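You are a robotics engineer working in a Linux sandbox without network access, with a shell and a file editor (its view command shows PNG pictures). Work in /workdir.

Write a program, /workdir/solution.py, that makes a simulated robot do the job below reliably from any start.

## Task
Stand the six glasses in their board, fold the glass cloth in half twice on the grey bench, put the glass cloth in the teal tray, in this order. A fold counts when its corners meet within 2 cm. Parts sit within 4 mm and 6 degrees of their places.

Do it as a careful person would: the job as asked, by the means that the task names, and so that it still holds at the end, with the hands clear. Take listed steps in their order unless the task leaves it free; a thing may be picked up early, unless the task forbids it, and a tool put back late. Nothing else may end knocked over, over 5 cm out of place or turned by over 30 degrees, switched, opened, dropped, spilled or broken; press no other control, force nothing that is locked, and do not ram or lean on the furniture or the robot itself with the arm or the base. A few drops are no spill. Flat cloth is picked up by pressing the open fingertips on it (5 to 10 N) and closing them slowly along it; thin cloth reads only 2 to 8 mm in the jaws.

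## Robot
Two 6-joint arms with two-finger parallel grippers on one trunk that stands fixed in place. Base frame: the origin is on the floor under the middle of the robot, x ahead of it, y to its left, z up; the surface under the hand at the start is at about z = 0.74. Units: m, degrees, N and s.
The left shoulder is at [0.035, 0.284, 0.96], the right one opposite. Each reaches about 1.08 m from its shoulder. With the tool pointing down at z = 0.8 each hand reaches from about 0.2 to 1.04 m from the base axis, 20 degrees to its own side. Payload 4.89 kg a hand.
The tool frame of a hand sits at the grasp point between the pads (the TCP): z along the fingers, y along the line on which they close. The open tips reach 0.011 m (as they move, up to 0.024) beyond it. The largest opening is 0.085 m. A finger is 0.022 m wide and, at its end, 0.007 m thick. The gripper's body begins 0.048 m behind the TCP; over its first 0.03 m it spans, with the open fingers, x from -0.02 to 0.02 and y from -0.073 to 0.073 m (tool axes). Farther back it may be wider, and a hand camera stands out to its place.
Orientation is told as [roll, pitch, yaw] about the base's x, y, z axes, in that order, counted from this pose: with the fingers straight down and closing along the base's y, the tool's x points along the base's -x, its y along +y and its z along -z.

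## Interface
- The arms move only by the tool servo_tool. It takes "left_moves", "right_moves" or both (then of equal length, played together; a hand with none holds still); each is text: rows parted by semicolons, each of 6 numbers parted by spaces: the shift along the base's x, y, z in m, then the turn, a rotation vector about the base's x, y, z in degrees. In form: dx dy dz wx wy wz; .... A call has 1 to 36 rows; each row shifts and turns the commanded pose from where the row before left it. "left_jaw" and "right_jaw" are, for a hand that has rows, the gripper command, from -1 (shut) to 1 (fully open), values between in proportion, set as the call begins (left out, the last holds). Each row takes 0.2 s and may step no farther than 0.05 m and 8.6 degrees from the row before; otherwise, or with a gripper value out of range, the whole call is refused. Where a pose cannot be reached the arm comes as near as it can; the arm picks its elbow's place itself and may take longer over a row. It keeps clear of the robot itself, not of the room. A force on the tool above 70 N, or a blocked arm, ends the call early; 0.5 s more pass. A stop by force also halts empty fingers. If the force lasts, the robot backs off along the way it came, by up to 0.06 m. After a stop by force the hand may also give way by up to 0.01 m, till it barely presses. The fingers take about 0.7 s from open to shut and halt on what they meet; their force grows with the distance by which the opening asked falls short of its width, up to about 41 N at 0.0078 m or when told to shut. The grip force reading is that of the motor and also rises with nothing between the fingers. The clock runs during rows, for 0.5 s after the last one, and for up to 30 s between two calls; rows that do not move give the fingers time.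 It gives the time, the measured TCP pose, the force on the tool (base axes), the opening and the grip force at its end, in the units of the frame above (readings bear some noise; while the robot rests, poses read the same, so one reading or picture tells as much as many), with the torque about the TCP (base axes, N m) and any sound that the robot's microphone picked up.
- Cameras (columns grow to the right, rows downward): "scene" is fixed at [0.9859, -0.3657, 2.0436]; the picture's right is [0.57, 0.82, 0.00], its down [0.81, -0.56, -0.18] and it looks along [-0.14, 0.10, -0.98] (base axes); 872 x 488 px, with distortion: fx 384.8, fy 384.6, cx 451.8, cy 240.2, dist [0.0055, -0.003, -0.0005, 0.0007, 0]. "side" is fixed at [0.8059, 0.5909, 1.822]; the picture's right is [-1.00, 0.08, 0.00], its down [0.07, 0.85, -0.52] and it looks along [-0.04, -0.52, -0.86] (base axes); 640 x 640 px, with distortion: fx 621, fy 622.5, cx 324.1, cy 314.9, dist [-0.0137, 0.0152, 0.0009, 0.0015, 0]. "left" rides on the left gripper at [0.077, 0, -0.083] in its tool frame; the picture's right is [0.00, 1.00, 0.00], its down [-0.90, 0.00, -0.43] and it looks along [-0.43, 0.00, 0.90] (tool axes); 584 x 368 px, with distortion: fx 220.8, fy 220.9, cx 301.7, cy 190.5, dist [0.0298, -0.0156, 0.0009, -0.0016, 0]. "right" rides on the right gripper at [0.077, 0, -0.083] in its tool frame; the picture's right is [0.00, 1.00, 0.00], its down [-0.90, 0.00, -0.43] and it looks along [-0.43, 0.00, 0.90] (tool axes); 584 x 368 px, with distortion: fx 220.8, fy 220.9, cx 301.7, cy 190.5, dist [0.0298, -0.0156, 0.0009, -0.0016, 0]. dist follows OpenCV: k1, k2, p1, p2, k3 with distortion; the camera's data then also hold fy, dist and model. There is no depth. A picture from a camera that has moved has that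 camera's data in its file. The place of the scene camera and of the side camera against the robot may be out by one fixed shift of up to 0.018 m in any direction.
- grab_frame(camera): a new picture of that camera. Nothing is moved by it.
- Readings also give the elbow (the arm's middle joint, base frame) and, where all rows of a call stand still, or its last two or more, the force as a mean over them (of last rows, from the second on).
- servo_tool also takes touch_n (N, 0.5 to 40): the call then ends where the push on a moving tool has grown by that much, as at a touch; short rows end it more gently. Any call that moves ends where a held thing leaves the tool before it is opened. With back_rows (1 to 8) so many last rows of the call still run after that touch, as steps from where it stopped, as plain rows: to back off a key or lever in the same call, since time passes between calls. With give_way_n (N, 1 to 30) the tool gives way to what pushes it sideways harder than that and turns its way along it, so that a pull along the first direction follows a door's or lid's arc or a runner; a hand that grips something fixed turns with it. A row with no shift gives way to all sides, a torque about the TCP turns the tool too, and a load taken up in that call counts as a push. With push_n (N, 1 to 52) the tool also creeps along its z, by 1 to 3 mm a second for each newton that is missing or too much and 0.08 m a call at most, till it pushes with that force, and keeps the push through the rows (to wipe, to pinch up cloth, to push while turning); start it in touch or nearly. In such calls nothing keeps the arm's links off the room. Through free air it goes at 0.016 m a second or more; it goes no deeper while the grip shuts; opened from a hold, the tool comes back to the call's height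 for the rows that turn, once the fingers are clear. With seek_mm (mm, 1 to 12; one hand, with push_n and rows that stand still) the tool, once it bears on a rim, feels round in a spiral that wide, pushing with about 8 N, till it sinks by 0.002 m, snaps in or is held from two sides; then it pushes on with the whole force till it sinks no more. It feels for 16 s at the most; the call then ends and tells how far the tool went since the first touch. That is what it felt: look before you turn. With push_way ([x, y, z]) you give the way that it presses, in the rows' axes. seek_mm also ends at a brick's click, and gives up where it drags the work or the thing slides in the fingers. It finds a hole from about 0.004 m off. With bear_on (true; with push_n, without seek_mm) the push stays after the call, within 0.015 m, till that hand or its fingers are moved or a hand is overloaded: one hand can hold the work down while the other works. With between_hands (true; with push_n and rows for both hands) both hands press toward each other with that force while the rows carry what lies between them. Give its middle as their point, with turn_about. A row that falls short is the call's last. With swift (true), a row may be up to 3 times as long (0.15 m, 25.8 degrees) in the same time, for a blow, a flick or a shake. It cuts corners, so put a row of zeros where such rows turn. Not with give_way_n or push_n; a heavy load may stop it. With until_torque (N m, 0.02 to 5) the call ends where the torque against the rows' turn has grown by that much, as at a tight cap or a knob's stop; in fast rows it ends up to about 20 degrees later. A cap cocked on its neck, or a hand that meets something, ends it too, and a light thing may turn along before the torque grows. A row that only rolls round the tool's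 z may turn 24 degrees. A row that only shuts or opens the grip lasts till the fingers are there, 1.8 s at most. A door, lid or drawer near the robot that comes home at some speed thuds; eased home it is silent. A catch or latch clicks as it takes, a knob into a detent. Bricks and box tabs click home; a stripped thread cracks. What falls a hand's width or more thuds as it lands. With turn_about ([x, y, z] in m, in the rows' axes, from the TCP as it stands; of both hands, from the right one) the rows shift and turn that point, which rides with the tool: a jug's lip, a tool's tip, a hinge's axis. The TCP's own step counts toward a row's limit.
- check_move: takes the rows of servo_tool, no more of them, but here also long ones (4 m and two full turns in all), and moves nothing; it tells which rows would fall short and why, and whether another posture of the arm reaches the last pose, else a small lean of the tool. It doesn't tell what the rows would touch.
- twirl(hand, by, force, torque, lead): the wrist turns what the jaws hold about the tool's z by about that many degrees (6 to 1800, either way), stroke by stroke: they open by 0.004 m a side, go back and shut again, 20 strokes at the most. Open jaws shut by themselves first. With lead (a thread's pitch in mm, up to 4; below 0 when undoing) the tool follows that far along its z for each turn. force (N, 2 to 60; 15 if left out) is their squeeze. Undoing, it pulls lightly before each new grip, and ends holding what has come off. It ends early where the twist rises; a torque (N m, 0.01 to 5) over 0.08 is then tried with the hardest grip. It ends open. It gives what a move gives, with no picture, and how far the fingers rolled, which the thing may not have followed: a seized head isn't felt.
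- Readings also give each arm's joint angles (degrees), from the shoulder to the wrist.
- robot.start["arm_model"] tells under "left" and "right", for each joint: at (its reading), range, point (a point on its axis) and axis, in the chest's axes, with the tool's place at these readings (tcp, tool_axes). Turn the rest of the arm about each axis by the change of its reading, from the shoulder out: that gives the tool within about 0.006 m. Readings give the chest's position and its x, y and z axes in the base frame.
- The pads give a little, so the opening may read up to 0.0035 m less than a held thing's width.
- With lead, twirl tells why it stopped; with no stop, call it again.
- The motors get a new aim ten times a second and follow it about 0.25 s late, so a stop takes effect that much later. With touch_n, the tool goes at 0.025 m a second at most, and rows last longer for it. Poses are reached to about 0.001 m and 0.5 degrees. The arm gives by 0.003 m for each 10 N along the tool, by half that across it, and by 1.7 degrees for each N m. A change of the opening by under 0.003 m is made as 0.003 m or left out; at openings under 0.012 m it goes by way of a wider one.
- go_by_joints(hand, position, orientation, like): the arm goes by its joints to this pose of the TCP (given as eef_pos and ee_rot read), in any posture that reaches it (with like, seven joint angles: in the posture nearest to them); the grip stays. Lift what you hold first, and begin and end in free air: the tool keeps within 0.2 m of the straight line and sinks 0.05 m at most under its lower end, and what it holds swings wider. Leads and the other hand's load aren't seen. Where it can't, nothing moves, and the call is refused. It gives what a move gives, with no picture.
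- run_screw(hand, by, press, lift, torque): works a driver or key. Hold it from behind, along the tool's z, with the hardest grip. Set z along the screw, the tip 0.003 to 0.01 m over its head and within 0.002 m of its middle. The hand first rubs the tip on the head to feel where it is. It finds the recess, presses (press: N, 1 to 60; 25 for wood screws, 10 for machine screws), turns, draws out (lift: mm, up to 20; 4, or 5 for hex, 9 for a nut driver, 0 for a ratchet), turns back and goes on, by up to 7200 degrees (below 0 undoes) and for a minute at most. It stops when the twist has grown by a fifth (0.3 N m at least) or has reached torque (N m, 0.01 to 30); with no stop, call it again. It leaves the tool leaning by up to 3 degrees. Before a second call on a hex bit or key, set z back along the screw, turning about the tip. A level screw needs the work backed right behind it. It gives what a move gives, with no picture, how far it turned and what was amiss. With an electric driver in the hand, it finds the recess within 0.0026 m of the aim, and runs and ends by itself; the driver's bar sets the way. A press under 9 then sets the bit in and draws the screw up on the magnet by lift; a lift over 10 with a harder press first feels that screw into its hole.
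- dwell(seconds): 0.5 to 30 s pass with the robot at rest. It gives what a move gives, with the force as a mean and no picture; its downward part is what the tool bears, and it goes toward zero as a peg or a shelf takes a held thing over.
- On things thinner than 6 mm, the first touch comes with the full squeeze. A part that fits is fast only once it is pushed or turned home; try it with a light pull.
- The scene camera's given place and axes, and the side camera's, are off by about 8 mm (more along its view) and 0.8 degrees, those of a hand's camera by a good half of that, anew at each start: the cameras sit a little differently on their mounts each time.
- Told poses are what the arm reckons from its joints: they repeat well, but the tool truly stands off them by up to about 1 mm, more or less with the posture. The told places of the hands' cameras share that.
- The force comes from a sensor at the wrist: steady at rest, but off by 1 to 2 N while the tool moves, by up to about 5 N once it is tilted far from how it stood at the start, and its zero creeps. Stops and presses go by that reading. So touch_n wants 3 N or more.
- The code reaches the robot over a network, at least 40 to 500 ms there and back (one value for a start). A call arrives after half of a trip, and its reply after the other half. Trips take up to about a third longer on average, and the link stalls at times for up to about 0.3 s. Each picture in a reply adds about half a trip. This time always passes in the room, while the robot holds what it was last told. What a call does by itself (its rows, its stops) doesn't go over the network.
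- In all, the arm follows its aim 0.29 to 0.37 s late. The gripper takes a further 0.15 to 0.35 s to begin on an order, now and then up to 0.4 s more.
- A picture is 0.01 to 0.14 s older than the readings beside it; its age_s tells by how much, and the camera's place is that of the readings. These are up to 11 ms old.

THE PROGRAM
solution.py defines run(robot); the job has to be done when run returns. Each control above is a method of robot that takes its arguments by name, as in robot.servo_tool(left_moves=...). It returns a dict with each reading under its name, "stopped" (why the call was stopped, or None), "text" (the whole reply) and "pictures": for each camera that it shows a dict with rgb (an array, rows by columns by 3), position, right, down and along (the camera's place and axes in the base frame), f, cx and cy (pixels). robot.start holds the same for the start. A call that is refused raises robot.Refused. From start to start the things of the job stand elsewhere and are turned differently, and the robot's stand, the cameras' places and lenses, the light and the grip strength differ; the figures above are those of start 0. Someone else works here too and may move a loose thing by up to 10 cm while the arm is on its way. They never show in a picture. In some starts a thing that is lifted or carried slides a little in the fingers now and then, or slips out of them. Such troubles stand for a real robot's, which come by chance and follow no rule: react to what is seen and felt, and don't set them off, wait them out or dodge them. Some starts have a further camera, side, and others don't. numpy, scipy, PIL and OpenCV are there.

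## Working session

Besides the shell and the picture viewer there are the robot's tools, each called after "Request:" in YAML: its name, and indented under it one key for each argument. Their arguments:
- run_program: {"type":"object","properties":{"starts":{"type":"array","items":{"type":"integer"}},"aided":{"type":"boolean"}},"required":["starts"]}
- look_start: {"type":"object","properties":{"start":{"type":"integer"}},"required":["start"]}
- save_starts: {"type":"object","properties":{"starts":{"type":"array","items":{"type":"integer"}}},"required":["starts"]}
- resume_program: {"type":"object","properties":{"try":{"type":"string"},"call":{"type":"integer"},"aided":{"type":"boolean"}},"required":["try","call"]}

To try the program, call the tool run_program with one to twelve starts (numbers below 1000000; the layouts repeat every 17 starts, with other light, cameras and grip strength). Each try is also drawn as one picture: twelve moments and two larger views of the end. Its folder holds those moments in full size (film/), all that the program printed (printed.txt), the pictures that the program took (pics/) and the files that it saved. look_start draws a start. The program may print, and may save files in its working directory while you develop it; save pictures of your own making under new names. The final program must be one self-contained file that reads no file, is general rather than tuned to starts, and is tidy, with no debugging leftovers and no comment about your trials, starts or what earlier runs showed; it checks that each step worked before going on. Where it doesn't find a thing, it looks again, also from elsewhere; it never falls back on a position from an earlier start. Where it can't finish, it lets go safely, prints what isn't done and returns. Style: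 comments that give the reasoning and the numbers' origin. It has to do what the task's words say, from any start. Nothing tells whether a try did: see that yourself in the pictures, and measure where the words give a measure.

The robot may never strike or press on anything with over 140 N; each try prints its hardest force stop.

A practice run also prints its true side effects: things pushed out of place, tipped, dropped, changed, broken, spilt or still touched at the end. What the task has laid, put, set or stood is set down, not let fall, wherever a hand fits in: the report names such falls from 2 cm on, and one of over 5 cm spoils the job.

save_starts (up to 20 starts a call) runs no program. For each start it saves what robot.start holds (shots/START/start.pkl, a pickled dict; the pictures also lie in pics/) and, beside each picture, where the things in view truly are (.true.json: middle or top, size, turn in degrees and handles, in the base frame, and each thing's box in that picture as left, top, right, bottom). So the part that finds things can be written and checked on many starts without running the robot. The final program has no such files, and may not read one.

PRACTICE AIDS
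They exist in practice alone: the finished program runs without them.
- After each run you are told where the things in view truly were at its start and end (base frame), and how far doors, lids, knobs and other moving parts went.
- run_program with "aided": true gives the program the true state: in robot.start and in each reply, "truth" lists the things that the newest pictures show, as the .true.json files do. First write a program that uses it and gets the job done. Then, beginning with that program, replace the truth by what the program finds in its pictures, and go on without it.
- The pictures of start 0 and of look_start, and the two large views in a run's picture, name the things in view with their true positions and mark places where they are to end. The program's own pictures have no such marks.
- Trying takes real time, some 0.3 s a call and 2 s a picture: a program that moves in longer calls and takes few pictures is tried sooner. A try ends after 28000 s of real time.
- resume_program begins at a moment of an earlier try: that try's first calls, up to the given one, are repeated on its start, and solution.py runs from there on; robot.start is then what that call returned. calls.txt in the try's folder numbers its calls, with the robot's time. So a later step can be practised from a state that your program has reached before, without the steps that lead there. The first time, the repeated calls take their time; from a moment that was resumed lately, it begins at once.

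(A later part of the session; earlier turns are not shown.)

View /workdir/pics/scenes0.png

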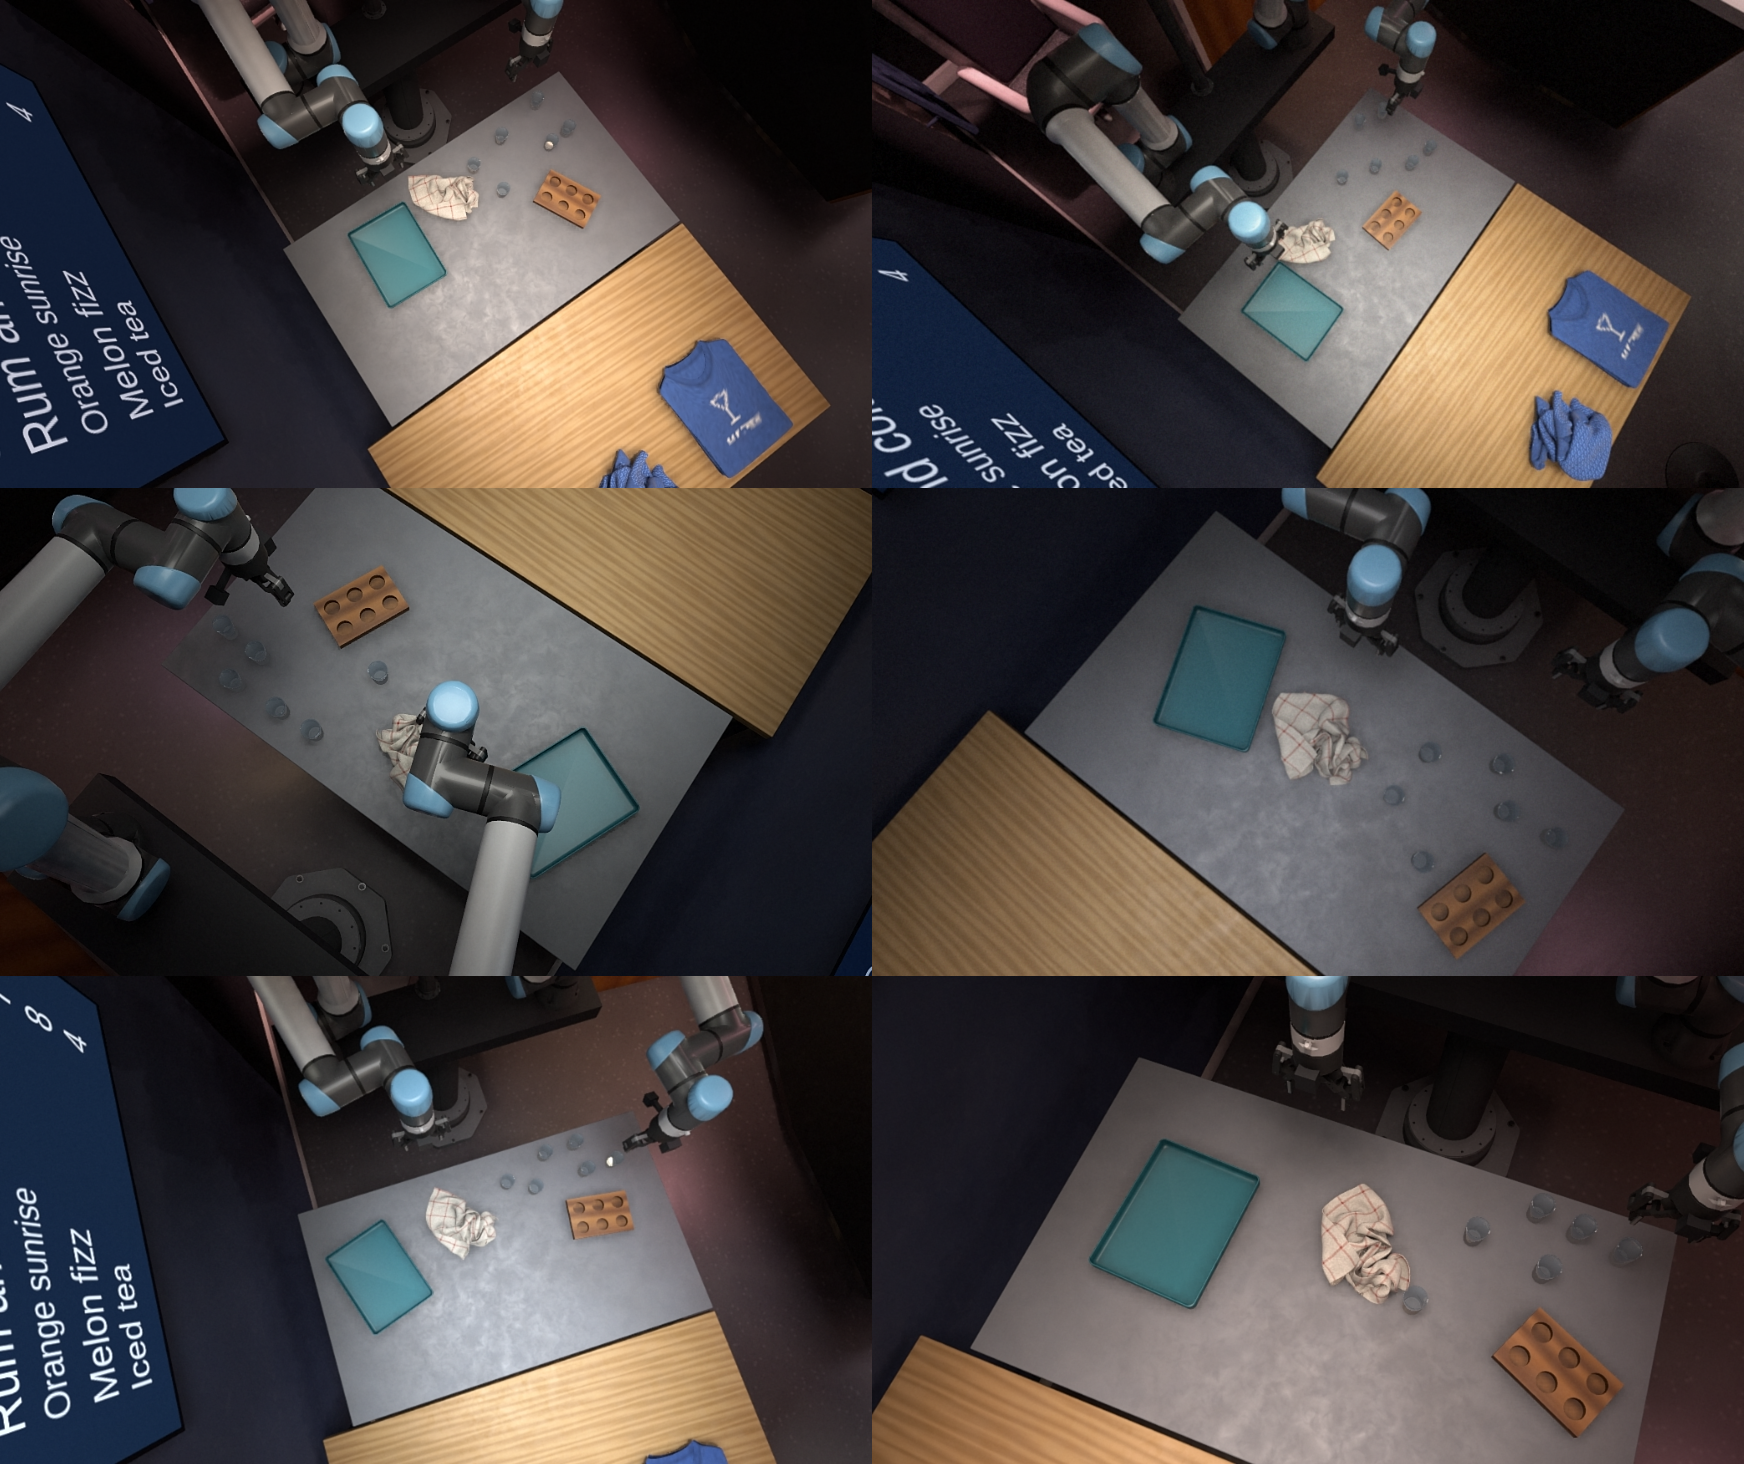

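View /workdir/pics/scenes1.png

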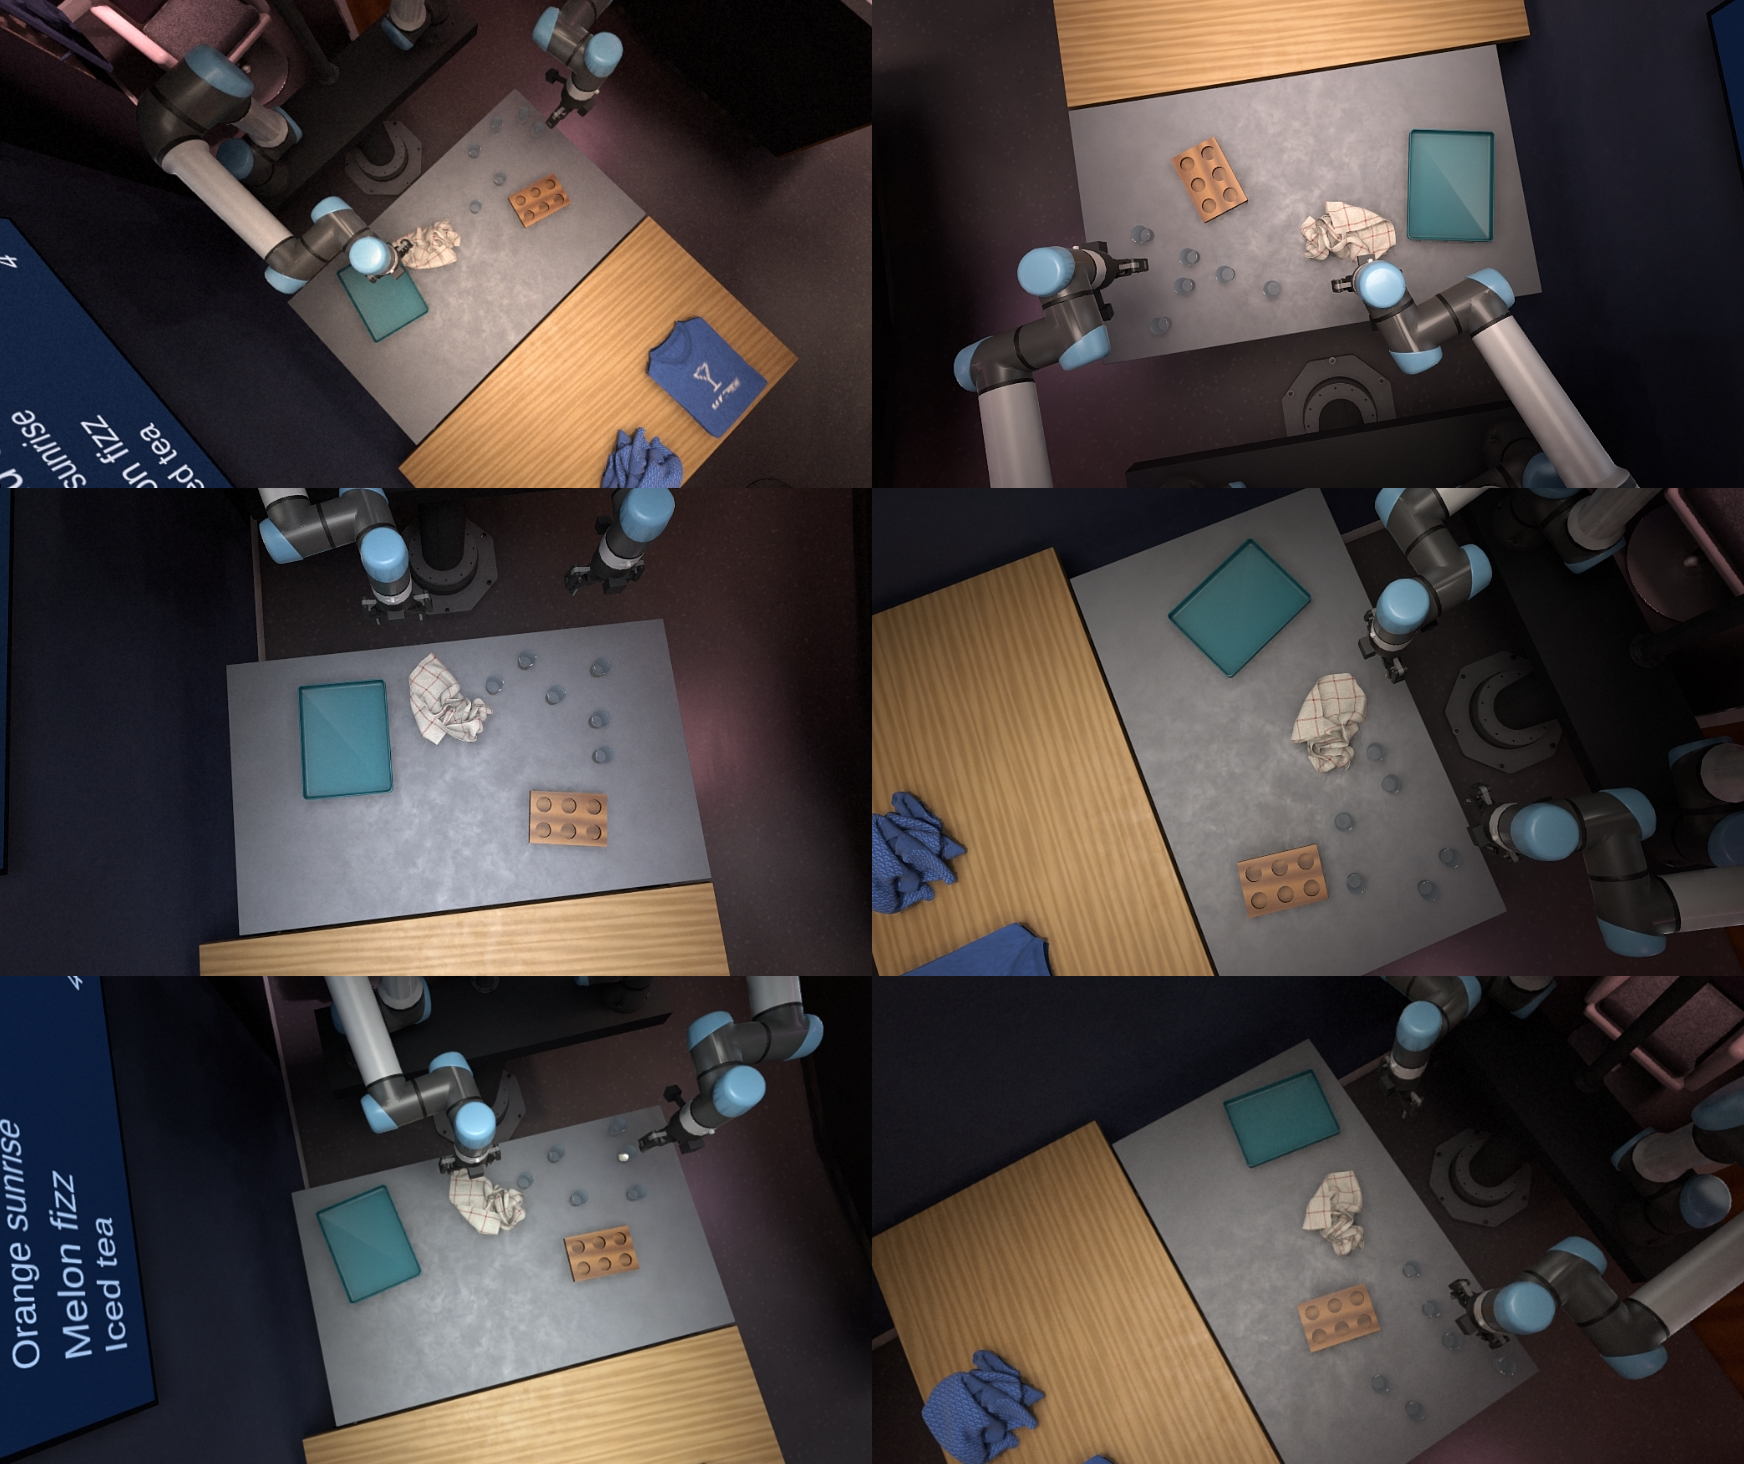

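View /workdir/pics/scenes2.png

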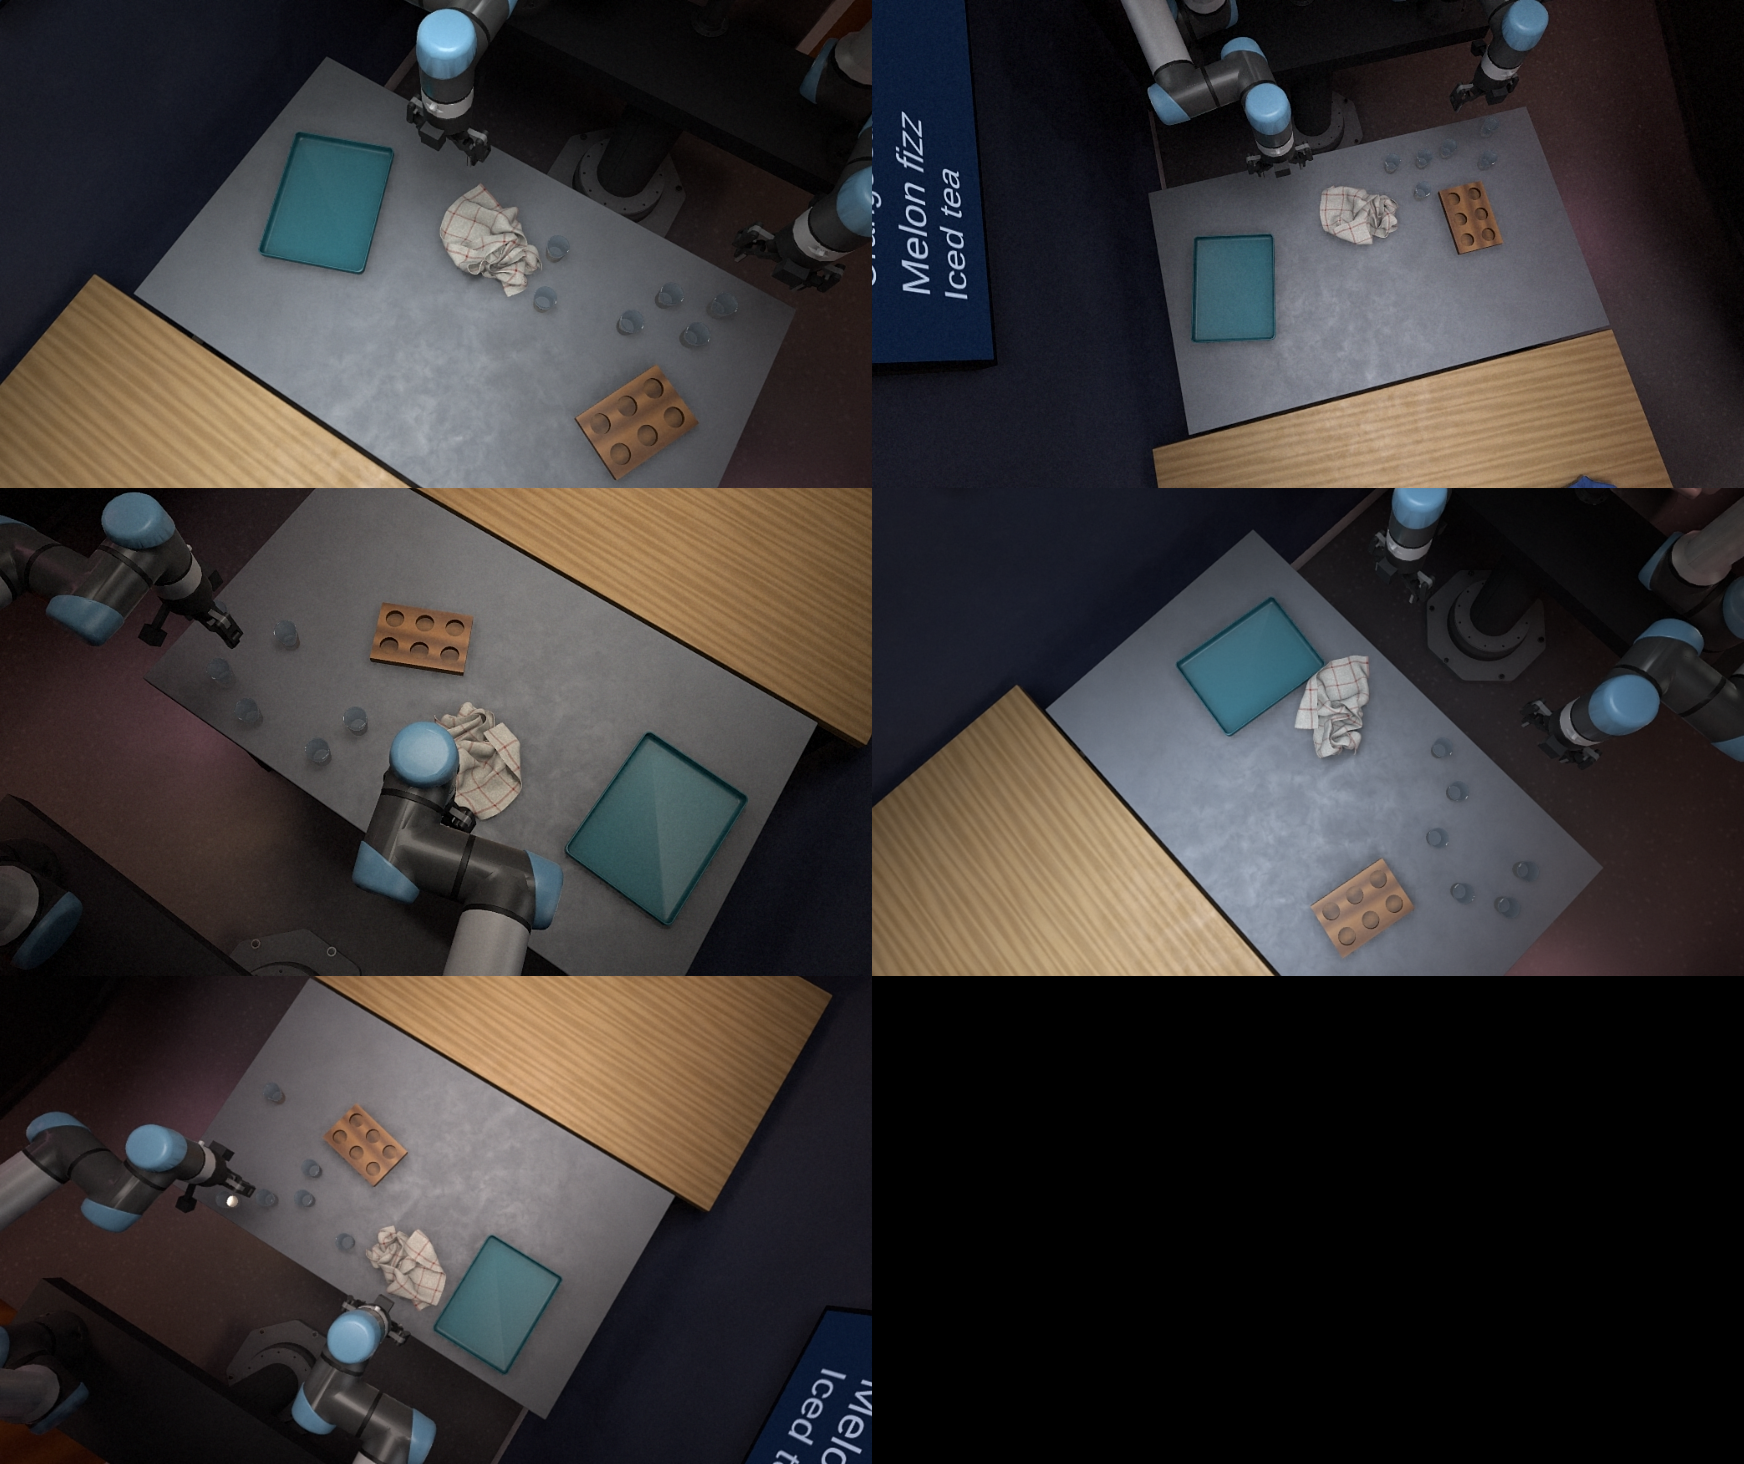

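```bash
mkdir -p /workdir/dev; cd /workdir; cat > dev/base0.py <<'E'
import time, math
import numpy as np, cv2
from scipy.spatial.transform import Rotation as Rot
R0=np.diag([-1.,1.,-1.])
def rot(roll=0,pitch=0,yaw=0): return Rot.from_euler('xyz',[roll,pitch,yaw],degrees=True).as_matrix()@R0
class Bot:
    def __init__(s,robot):
        s.r=robot; s.last=robot.start; s.truth=robot.start.get('truth')
    def pos(s,h): return np.array(s.last[h+'_eef_pos'])
    def R(s,h): return rot(*s.last[h+'_ee_rot'])
    def call(s,name,**k):
        t=time.time(); r=getattr(s.r,name)(**k)
        if 'left_eef_pos' in r: s.last=r
        if r.get('truth'): s.truth=r['truth']
        print(f"[{name} real {time.time()-t:.1f} t={r.get('t')} stop={r.get('stopped')} pics={list(r.get('pictures') or {})}]",flush=True)
        return r
    def move(s,goals,step=0.045,jaw={},hold=0,**kw):
        n=1; D={}
        for h,(p,R) in goals.items():
            d=np.array(p)-s.pos(h) if p is not None else np.zeros(3)
            w=Rot.from_matrix(R@s.R(h).T).as_rotvec(degrees=True) if R is not None else np.zeros(3)
            D[h]=np.r_[d,w]; n=max(n,math.ceil(np.linalg.norm(d)/step),math.ceil(np.linalg.norm(w)/8))
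        a={}
        for h in D:
            a[h+'_moves']=';'.join([' '.join('%.5f'%v for v in D[h]/n)]*n+['0 0 0 0 0 0']*hold)
            if h in jaw: a[h+'_jaw']=jaw[h]
        return s.call('servo_tool',**a,**kw)
    def grab(s,c): return s.call('grab_frame',camera=c)
    def thing(s,name): return [t for t in s.truth if t['name']==name]
E
cat dev/base0.py > solution.py; cat >> solution.py <<'E'
def run(robot):
    b=Bot(robot)
    print(type(b.truth), b.truth if not isinstance(b.truth,list) else len(b.truth))
    cl=b.thing('glass cloth')[0]; print(cl)
    bd=b.thing('tasting board')[0]
    gl=b.thing('tasting glass')
    r=b.move({'left':([bd['centre'][0],bd['centre'][1],0.86],rot(0,0,0))}); print(r['text']); print(r.keys())
    r=b.grab('left'); print(r['text']); print(r.keys())
    r=b.move({'left':([0.70,0.235,0.86],rot(0,0,0)),'right':([cl['centre'][0]+0.02,cl['centre'][1],0.90],rot(0,0,0))}); 
    b.grab('left'); b.grab('right')
    b.move({'left':([0.70,0.235,0.82],rot(0,0,0))}); b.grab('left')
    b.move({'left':([0.55,0.35,1.05],rot(0,0,0))})
    c=np.array(cl['own_corners'][3]); m=np.array(cl['centre']); u=(m-c)[:2]; u/=np.linalg.norm(u)
    p=c[:2]+0.025*u
    yaw=math.degrees(math.atan2(u[1],u[0]))
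    r=b.move({'right':([p[0],p[1],0.785],rot(0,0,yaw))},jaw={'right':0.0},hold=2); b.grab('right'); print(r['text'])
    r=b.move({'right':([p[0],p[1],0.75],None)},touch_n=4); print(r['text'])
    r=b.move({'right':(None,None)},hold=3,push_n=7); print(r['text'])
    r=b.move({'right':(None,None)},hold=6,push_n=7,jaw={'right':-1}); print(r['text']); b.grab('right')
    r=b.move({'right':([p[0],p[1],0.85],None)},step=0.02); print(r['text']); b.grab('right')
    r=b.move({'right':([0.65,-0.18,1.28],None)},step=0.03); print(r['text']); b.grab('right'); b.grab('side'); r=b.grab('scene')
    print(b.thing('glass cloth'))
    r=b.call('dwell',seconds=2);print(r['text']); b.grab('side'); print(b.thing('glass cloth'))
E
```

```text
(no output)
```

Request:
run_program:
  starts: [0]
  aided: true

```text
start 0: the program ran to its end; ended at 32 s after 22 calls; force stops 0; side effects: glass cloth is still touched; picture: runs/002_start0/film.png
truly, at the start (base frame, m): tasting board middle [0.894, 0.167, 0.75], turned -154.0 degrees; tasting glass middle [0.617, -0.039, 0.77], turned -131.0 degrees; tasting glass middle [0.7, 0.235, 0.77], turned 172.0 degrees; tasting glass middle [0.541, 0.29, 0.77], turned -137.0 degrees; tasting glass middle [0.581, 0.105, 0.77], turned -35.0 degrees; tasting glass middle [0.691, 0.316, 0.77], turned -8.0 degrees; tasting glass middle [0.746, -0.007, 0.77], turned -59.0 degrees; glass cloth middle [0.657, -0.157, 0.761], its own corners [[0.655, -0.058, 0.755], [0.741, -0.105, 0.742], [0.697, -0.145, 0.794], [0.507, -0.246, 0.744]], 26% lying open; grey bench top [0.83, -0.15, 0.74], turned -90.0 degrees; linen tray top [0.722, -0.43, 0.744], turned -93.0 degrees; teal tray middle [0.722, -0.43, 0.752], turned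 -93.0 degrees
truly, at the end (base frame, m): tasting board middle [0.894, 0.167, 0.75], turned -154.0 degrees; tasting glass middle [0.617, -0.039, 0.77], turned -131.0 degrees; tasting glass middle [0.7, 0.235, 0.77], turned 172.0 degrees; tasting glass middle [0.541, 0.29, 0.77], turned -137.0 degrees; tasting glass middle [0.581, 0.105, 0.77], turned -35.0 degrees; tasting glass middle [0.691, 0.316, 0.77], turned -8.0 degrees; tasting glass middle [0.746, -0.007, 0.77], turned -59.0 degrees; glass cloth middle [0.669, -0.175, 1.03], its own corners [[0.623, -0.197, 0.884], [0.746, -0.174, 0.799], [0.661, -0.222, 1.004], [0.627, -0.187, 1.245]], 12% lying open; grey bench top [0.83, -0.15, 0.74], turned -90.0 degrees; linen tray top [0.722, -0.43, 0.744], turned -93.0 degrees
None pics=['right']]
[servo_tool real 9.0 t=28.6 stop=None pics=[]]
t: 28.6
left_eef_pos: [0.5501, 0.35, 1.0504]
left_ee_rot: [0.0, -0.1, 0.0]
left_contact_force: [0.0, 0.2, -0.9]
left_wrist_torque: [-0.04, 0.0, -0.01]
left_grip_width: 0.0853
left_grasp_force: 0.1
left_joint angles: [-7.6, -0.7, 0.0, 104.4, 103.8, 90.0, -7.6]
left_elbow: [0.0561, 0.4122, 1.3851]
right_eef_pos: [0.6493, -0.1804, 1.2797]
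right_ee_rot: [0.0, 0.1, 30.6]
right_contact_force: [-0.3, -0.2, -0.3]
right_wrist_torque: [0.01, -0.05, -0.01]
right_grip_width: 0.0025
right_grasp_force: 10.8
right_joint angles: [10.0, 23.6, 0.0, 40.2, 63.8, 90.0, -20.6]
right_elbow: [0.2272, -0.384, 1.349]
right joints allow a turn about the tool's z of: [190.0, -150.0]
chest position: [0.0001, 0.0002, 0.96]
chest axes: [[1.0, 0.0, 0.0], [0.0, 1.0, 0.0], [0.0, 0.0, 1.0]]
[grab_frame real 1.9 t=None stop=None pics=['right']]
[grab_frame real 1.2 t=None stop=None pics=['side']]
[grab_frame real 1.5 t=None stop=None pics=['scene']]
[{'name': 'glass cloth', 'centre': [0.664, -0.177, 1.03], 'corners': [[0.57, -0.179, 1.008], [0.683, -0.244, 0.893], [0.731, -0.146, 0.826], [0.643, -0.099, 0.873]], 'top_z': 1.268, 'own_corners': [[0.608, -0.186, 0.886], [0.736, -0.196, 0.798], [0.649, -0.218, 1.004], [0.627, -0.187, 1.245]], 'lies_open': 0.12}]
[dwell real 4.2 t=31.6 stop=None pics=[]]
t: 31.6
left_eef_pos: [0.5501, 0.35, 1.0504]
left_ee_rot: [0.0, -0.1, 0.0]
left_contact_force: [0.1, 0.3, -1.1]
left_mean force: [-0.07, 0.28, -1.09]
left_wrist_torque: [-0.06, 0.02, -0.01]
left_grip_width: 0.0853
left_grasp_force: 0.1
left_joint angles: [-7.6, -0.7, 0.0, 104.4, 103.8, 90.0, -7.6]
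left_elbow: [0.0561, 0.4122, 1.3851]
right_eef_pos: [0.6493, -0.1802, 1.2797]
right_ee_rot: [0.0, 0.1, 30.6]
right_contact_force: [-0.4, 0.0, -0.8]
right_mean force: [-0.28, -0.12, -0.76]
right_wrist_torque: [0.0, -0.07, -0.01]
right_grip_width: 0.0025
right_grasp_force: 10.1
right_joint angles: [10.0, 23.7, 0.0, 40.2, 63.7, 90.0, -20.6]
right_elbow: [0.2271, -0.3829, 1.349]
chest position: [0.0001, 0.0002, 0.96]
chest axes: [[1.0, 0.0, 0.0], [0.0, 1.0, 0.0], [0.0, 0.0, 1.0]]
[grab_frame real 1.5 t=None stop=None pics=['side']]
[{'name': 'glass cloth', 'centre': [0.669, -0.174, 1.03], 'corners': [[0.579, -0.198, 1.006], [0.704, -0.234, 0.892], [0.735, -0.125, 0.829], [0.636, -0.103, 0.873]], 'top_z': 1.267, 'own_corners': [[0.623, -0.197, 0.885], [0.747, -0.173, 0.8], [0.663, -0.222, 1.004], [0.627, -0.187, 1.244]], 'lies_open': 0.12}]
```

```bash
cd /workdir; ls runs/002_start0 runs/002_start0/pics; grep -E '^\[|right_(eef|cont|grip|gras)' runs/002_start0/printed.txt | cut -c1-200 | head -70; cat runs/002_start0/calls.txt | cut -c1-150
```

```text
runs/002_start0:
calls.txt
film
film.png
pics
printed.txt
solution.py

runs/002_start0/pics:
000_left.json
000_left.png
000_right.json
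000_right.png
000_scene.json
000_scene.png
000_side.json
000_side.png
002_left.json
002_left.png
005_left.json
005_left.png
006_right.json
006_right.png
008_left.json
008_left.png
012_right.json
012_right.png
017_right.json
017_right.png
019_right.json
019_right.png
022_right.json
022_right.png
023_side.json
023_side.png
024_scene.json
024_scene.png
026_side.json
026_side.png
[servo_tool real 2.4 t=2.6 stop=None pics=[]]
right_eef_pos: [0.5766, -0.3209, 1.0551]
right_contact_force: [-0.2, -0.1, -0.1]
right_grip_width: 0.0853
right_grasp_force: 0.0
dict_keys(['stopped', 'text', 't', 'left_eef_pos', 'left_ee_rot', 'left_contact_force', 'left_wrist_torque', 'left_grip_width', 'left_grasp_force', 'left_joint angles', 'left_elbow', 'right_eef_pos', 
[grab_frame real 1.0 t=None stop=None pics=['left']]
[servo_tool real 2.0 t=5.6 stop=None pics=[]]
[grab_frame real 1.5 t=None stop=None pics=['left']]
[grab_frame real 0.8 t=None stop=None pics=['right']]
[servo_tool real 1.1 t=7.7 stop=None pics=[]]
[grab_frame real 0.9 t=None stop=None pics=['left']]
[servo_tool real 1.4 t=9.9 stop=None pics=[]]
[servo_tool real 1.4 t=12.1 stop=None pics=[]]
[grab_frame real 1.5 t=None stop=None pics=['right']]
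right_eef_pos: [0.5286, -0.2336, 0.7849]
right_contact_force: [-0.1, 0.0, -0.2]
right_grip_width: 0.0431
right_grasp_force: 0.1
[servo_tool real 3.9 t=14.1 stop=stopped in row 1 (right hand): the force on the tool changed by as much as was asked; the commanded pose now lies on the row's line, as far along as the tool got pics=
right_eef_pos: [0.5289, -0.2334, 0.7637]
right_contact_force: [-0.5, 0.5, 2.2]
right_grip_width: 0.0431
right_grasp_force: 0.4
[servo_tool real 3.8 t=15.7 stop=None pics=[]]
right_eef_pos: [0.5287, -0.2332, 0.7635]
right_contact_force: [0.3, 0.0, 5.6]
right_grip_width: 0.0431
right_grasp_force: 1.1
[servo_tool real 17.5 t=22.6 stop=None pics=[]]
right_eef_pos: [0.5294, -0.2332, 0.7659]
right_contact_force: [-1.7, -0.5, 7.5]
right_grip_width: 0.0025
right_grasp_force: 10.7
[grab_frame real 1.6 t=None stop=None pics=['right']]
[servo_tool real 6.1 t=24.5 stop=None pics=[]]
right_eef_pos: [0.528, -0.2334, 0.8477]
right_contact_force: [-0.2, 0.2, -0.8]
right_grip_width: 0.0025
right_grasp_force: 10.7
[grab_frame real 1.1 t=None stop=None pics=['right']]
[servo_tool real 9.0 t=28.6 stop=None pics=[]]
right_eef_pos: [0.6493, -0.1804, 1.2797]
right_contact_force: [-0.3, -0.2, -0.3]
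right_grip_width: 0.0025
right_grasp_force: 10.8
[grab_frame real 1.9 t=None stop=None pics=['right']]
[grab_frame real 1.2 t=None stop=None pics=['side']]
[grab_frame real 1.5 t=None stop=None pics=['scene']]
[{'name': 'glass cloth', 'centre': [0.664, -0.177, 1.03], 'corners': [[0.57, -0.179, 1.008], [0.683, -0.244, 0.893], [0.731, -0.146, 0.826], [0.643, -0.099, 0.873]], 'top_z': 1.268, 'own_corners': [[0
[dwell real 4.2 t=31.6 stop=None pics=[]]
right_eef_pos: [0.6493, -0.1802, 1.2797]
right_contact_force: [-0.4, 0.0, -0.8]
right_grip_width: 0.0025
right_grasp_force: 10.1
[grab_frame real 1.5 t=None stop=None pics=['side']]
[{'name': 'glass cloth', 'centre': [0.669, -0.174, 1.03], 'corners': [[0.579, -0.198, 1.006], [0.704, -0.234, 0.892], [0.735, -0.125, 0.829], [0.636, -0.103, 0.873]], 'top_z': 1.267, 'own_corners': [[
1 2.6 s servo_tool
2 2.6 s grab_frame
3 5.6 s servo_tool
4 5.6 s grab_frame
5 5.7 s grab_frame
6 7.7 s servo_tool
7 7.7 s grab_frame
8 9.9 s servo_tool
9 12.1 s servo_tool
10 12.2 s grab_frame
11 14.1 s servo_tool
12 15.7 s servo_tool
13 22.6 s servo_tool
14 22.7 s grab_frame
15 24.5 s servo_tool
16 24.6 s grab_frame
17 28.6 s servo_tool
18 28.7 s grab_frame
19 28.8 s grab_frame
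20 28.9 s grab_frame
21 31.6 s dwell
22 31.6 s grab_frame
```

View /workdir/runs/002_start0/film.png

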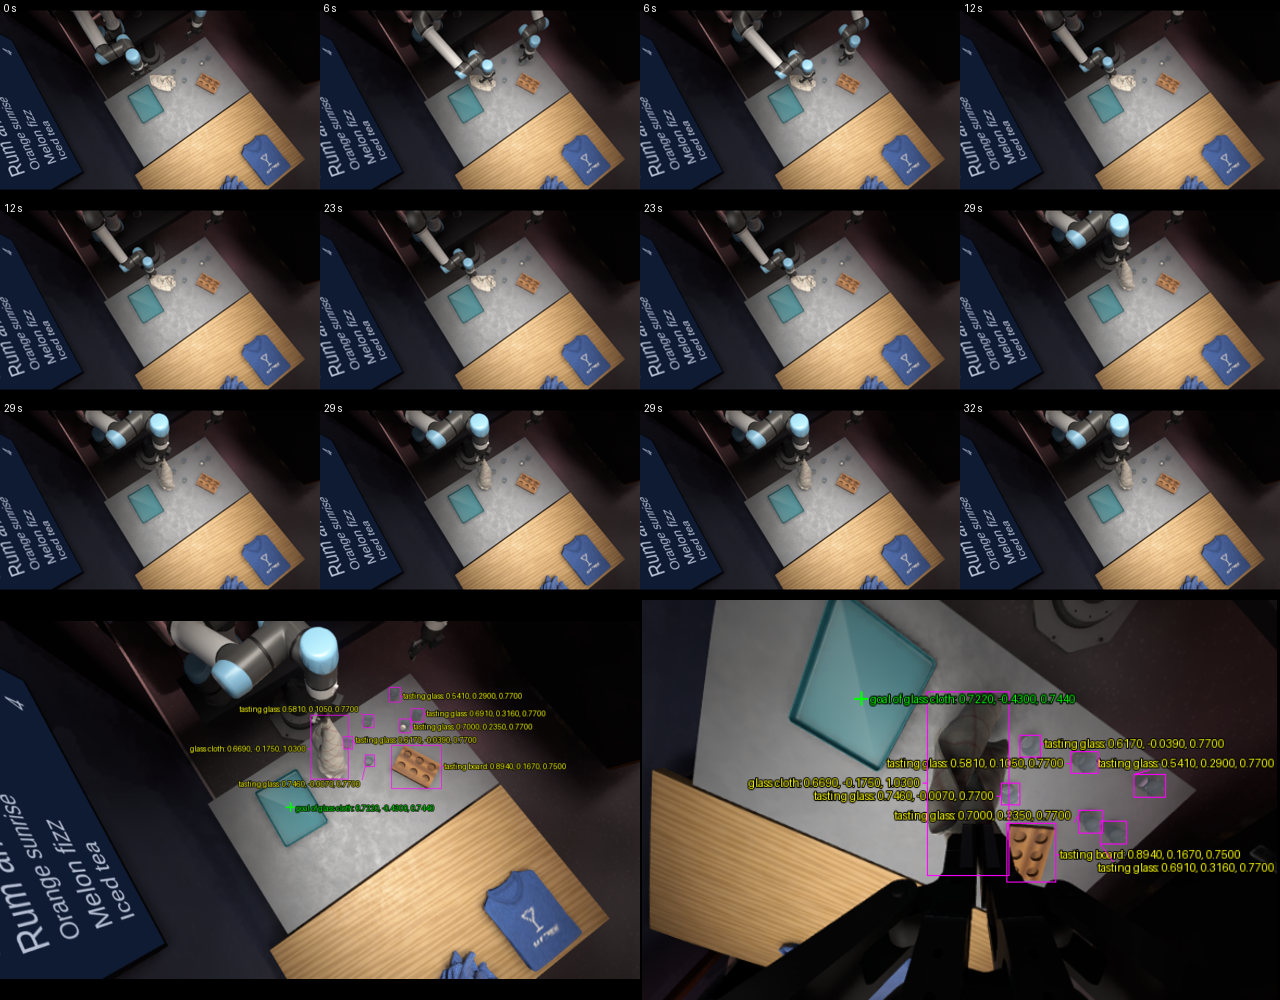

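```bash
cd /workdir; cat > dev/mont.py <<'E'
import sys,cv2,numpy as np,os
# mont.py out cols scale files...
out,cols,sc=sys.argv[1],int(sys.argv[2]),float(sys.argv[3]); fs=sys.argv[4:]
ims=[]
for f in fs:
    i=cv2.imread(f); i=cv2.resize(i,None,fx=sc,fy=sc,interpolation=cv2.INTER_AREA if sc<1 else cv2.INTER_CUBIC)
    cv2.putText(i,os.path.basename(f)[:-4],(4,14),0,0.5,(0,255,255),1); ims.append(i)
H=max(i.shape[0] for i in ims); W=max(i.shape[1] for i in ims)
rows=(len(ims)+cols-1)//cols
M=np.zeros((rows*H,cols*W,3),np.uint8)
for k,i in enumerate(ims): M[k//cols*H:k//cols*H+i.shape[0],k%cols*W:k%cols*W+i.shape[1]]=i
cv2.imwrite(out,M)
E
cd runs/002_start0/pics; python3 /workdir/dev/mont.py /workdir/pics/m.png 2 1.3 002_left.png 005_left.png 008_left.png 006_right.png 012_right.png 019_right.png;  python3 /workdir/dev/mont.py /workdir/pics/m2.png 2 1 026_side.png 022_right.png
```

```text
(no output)
```

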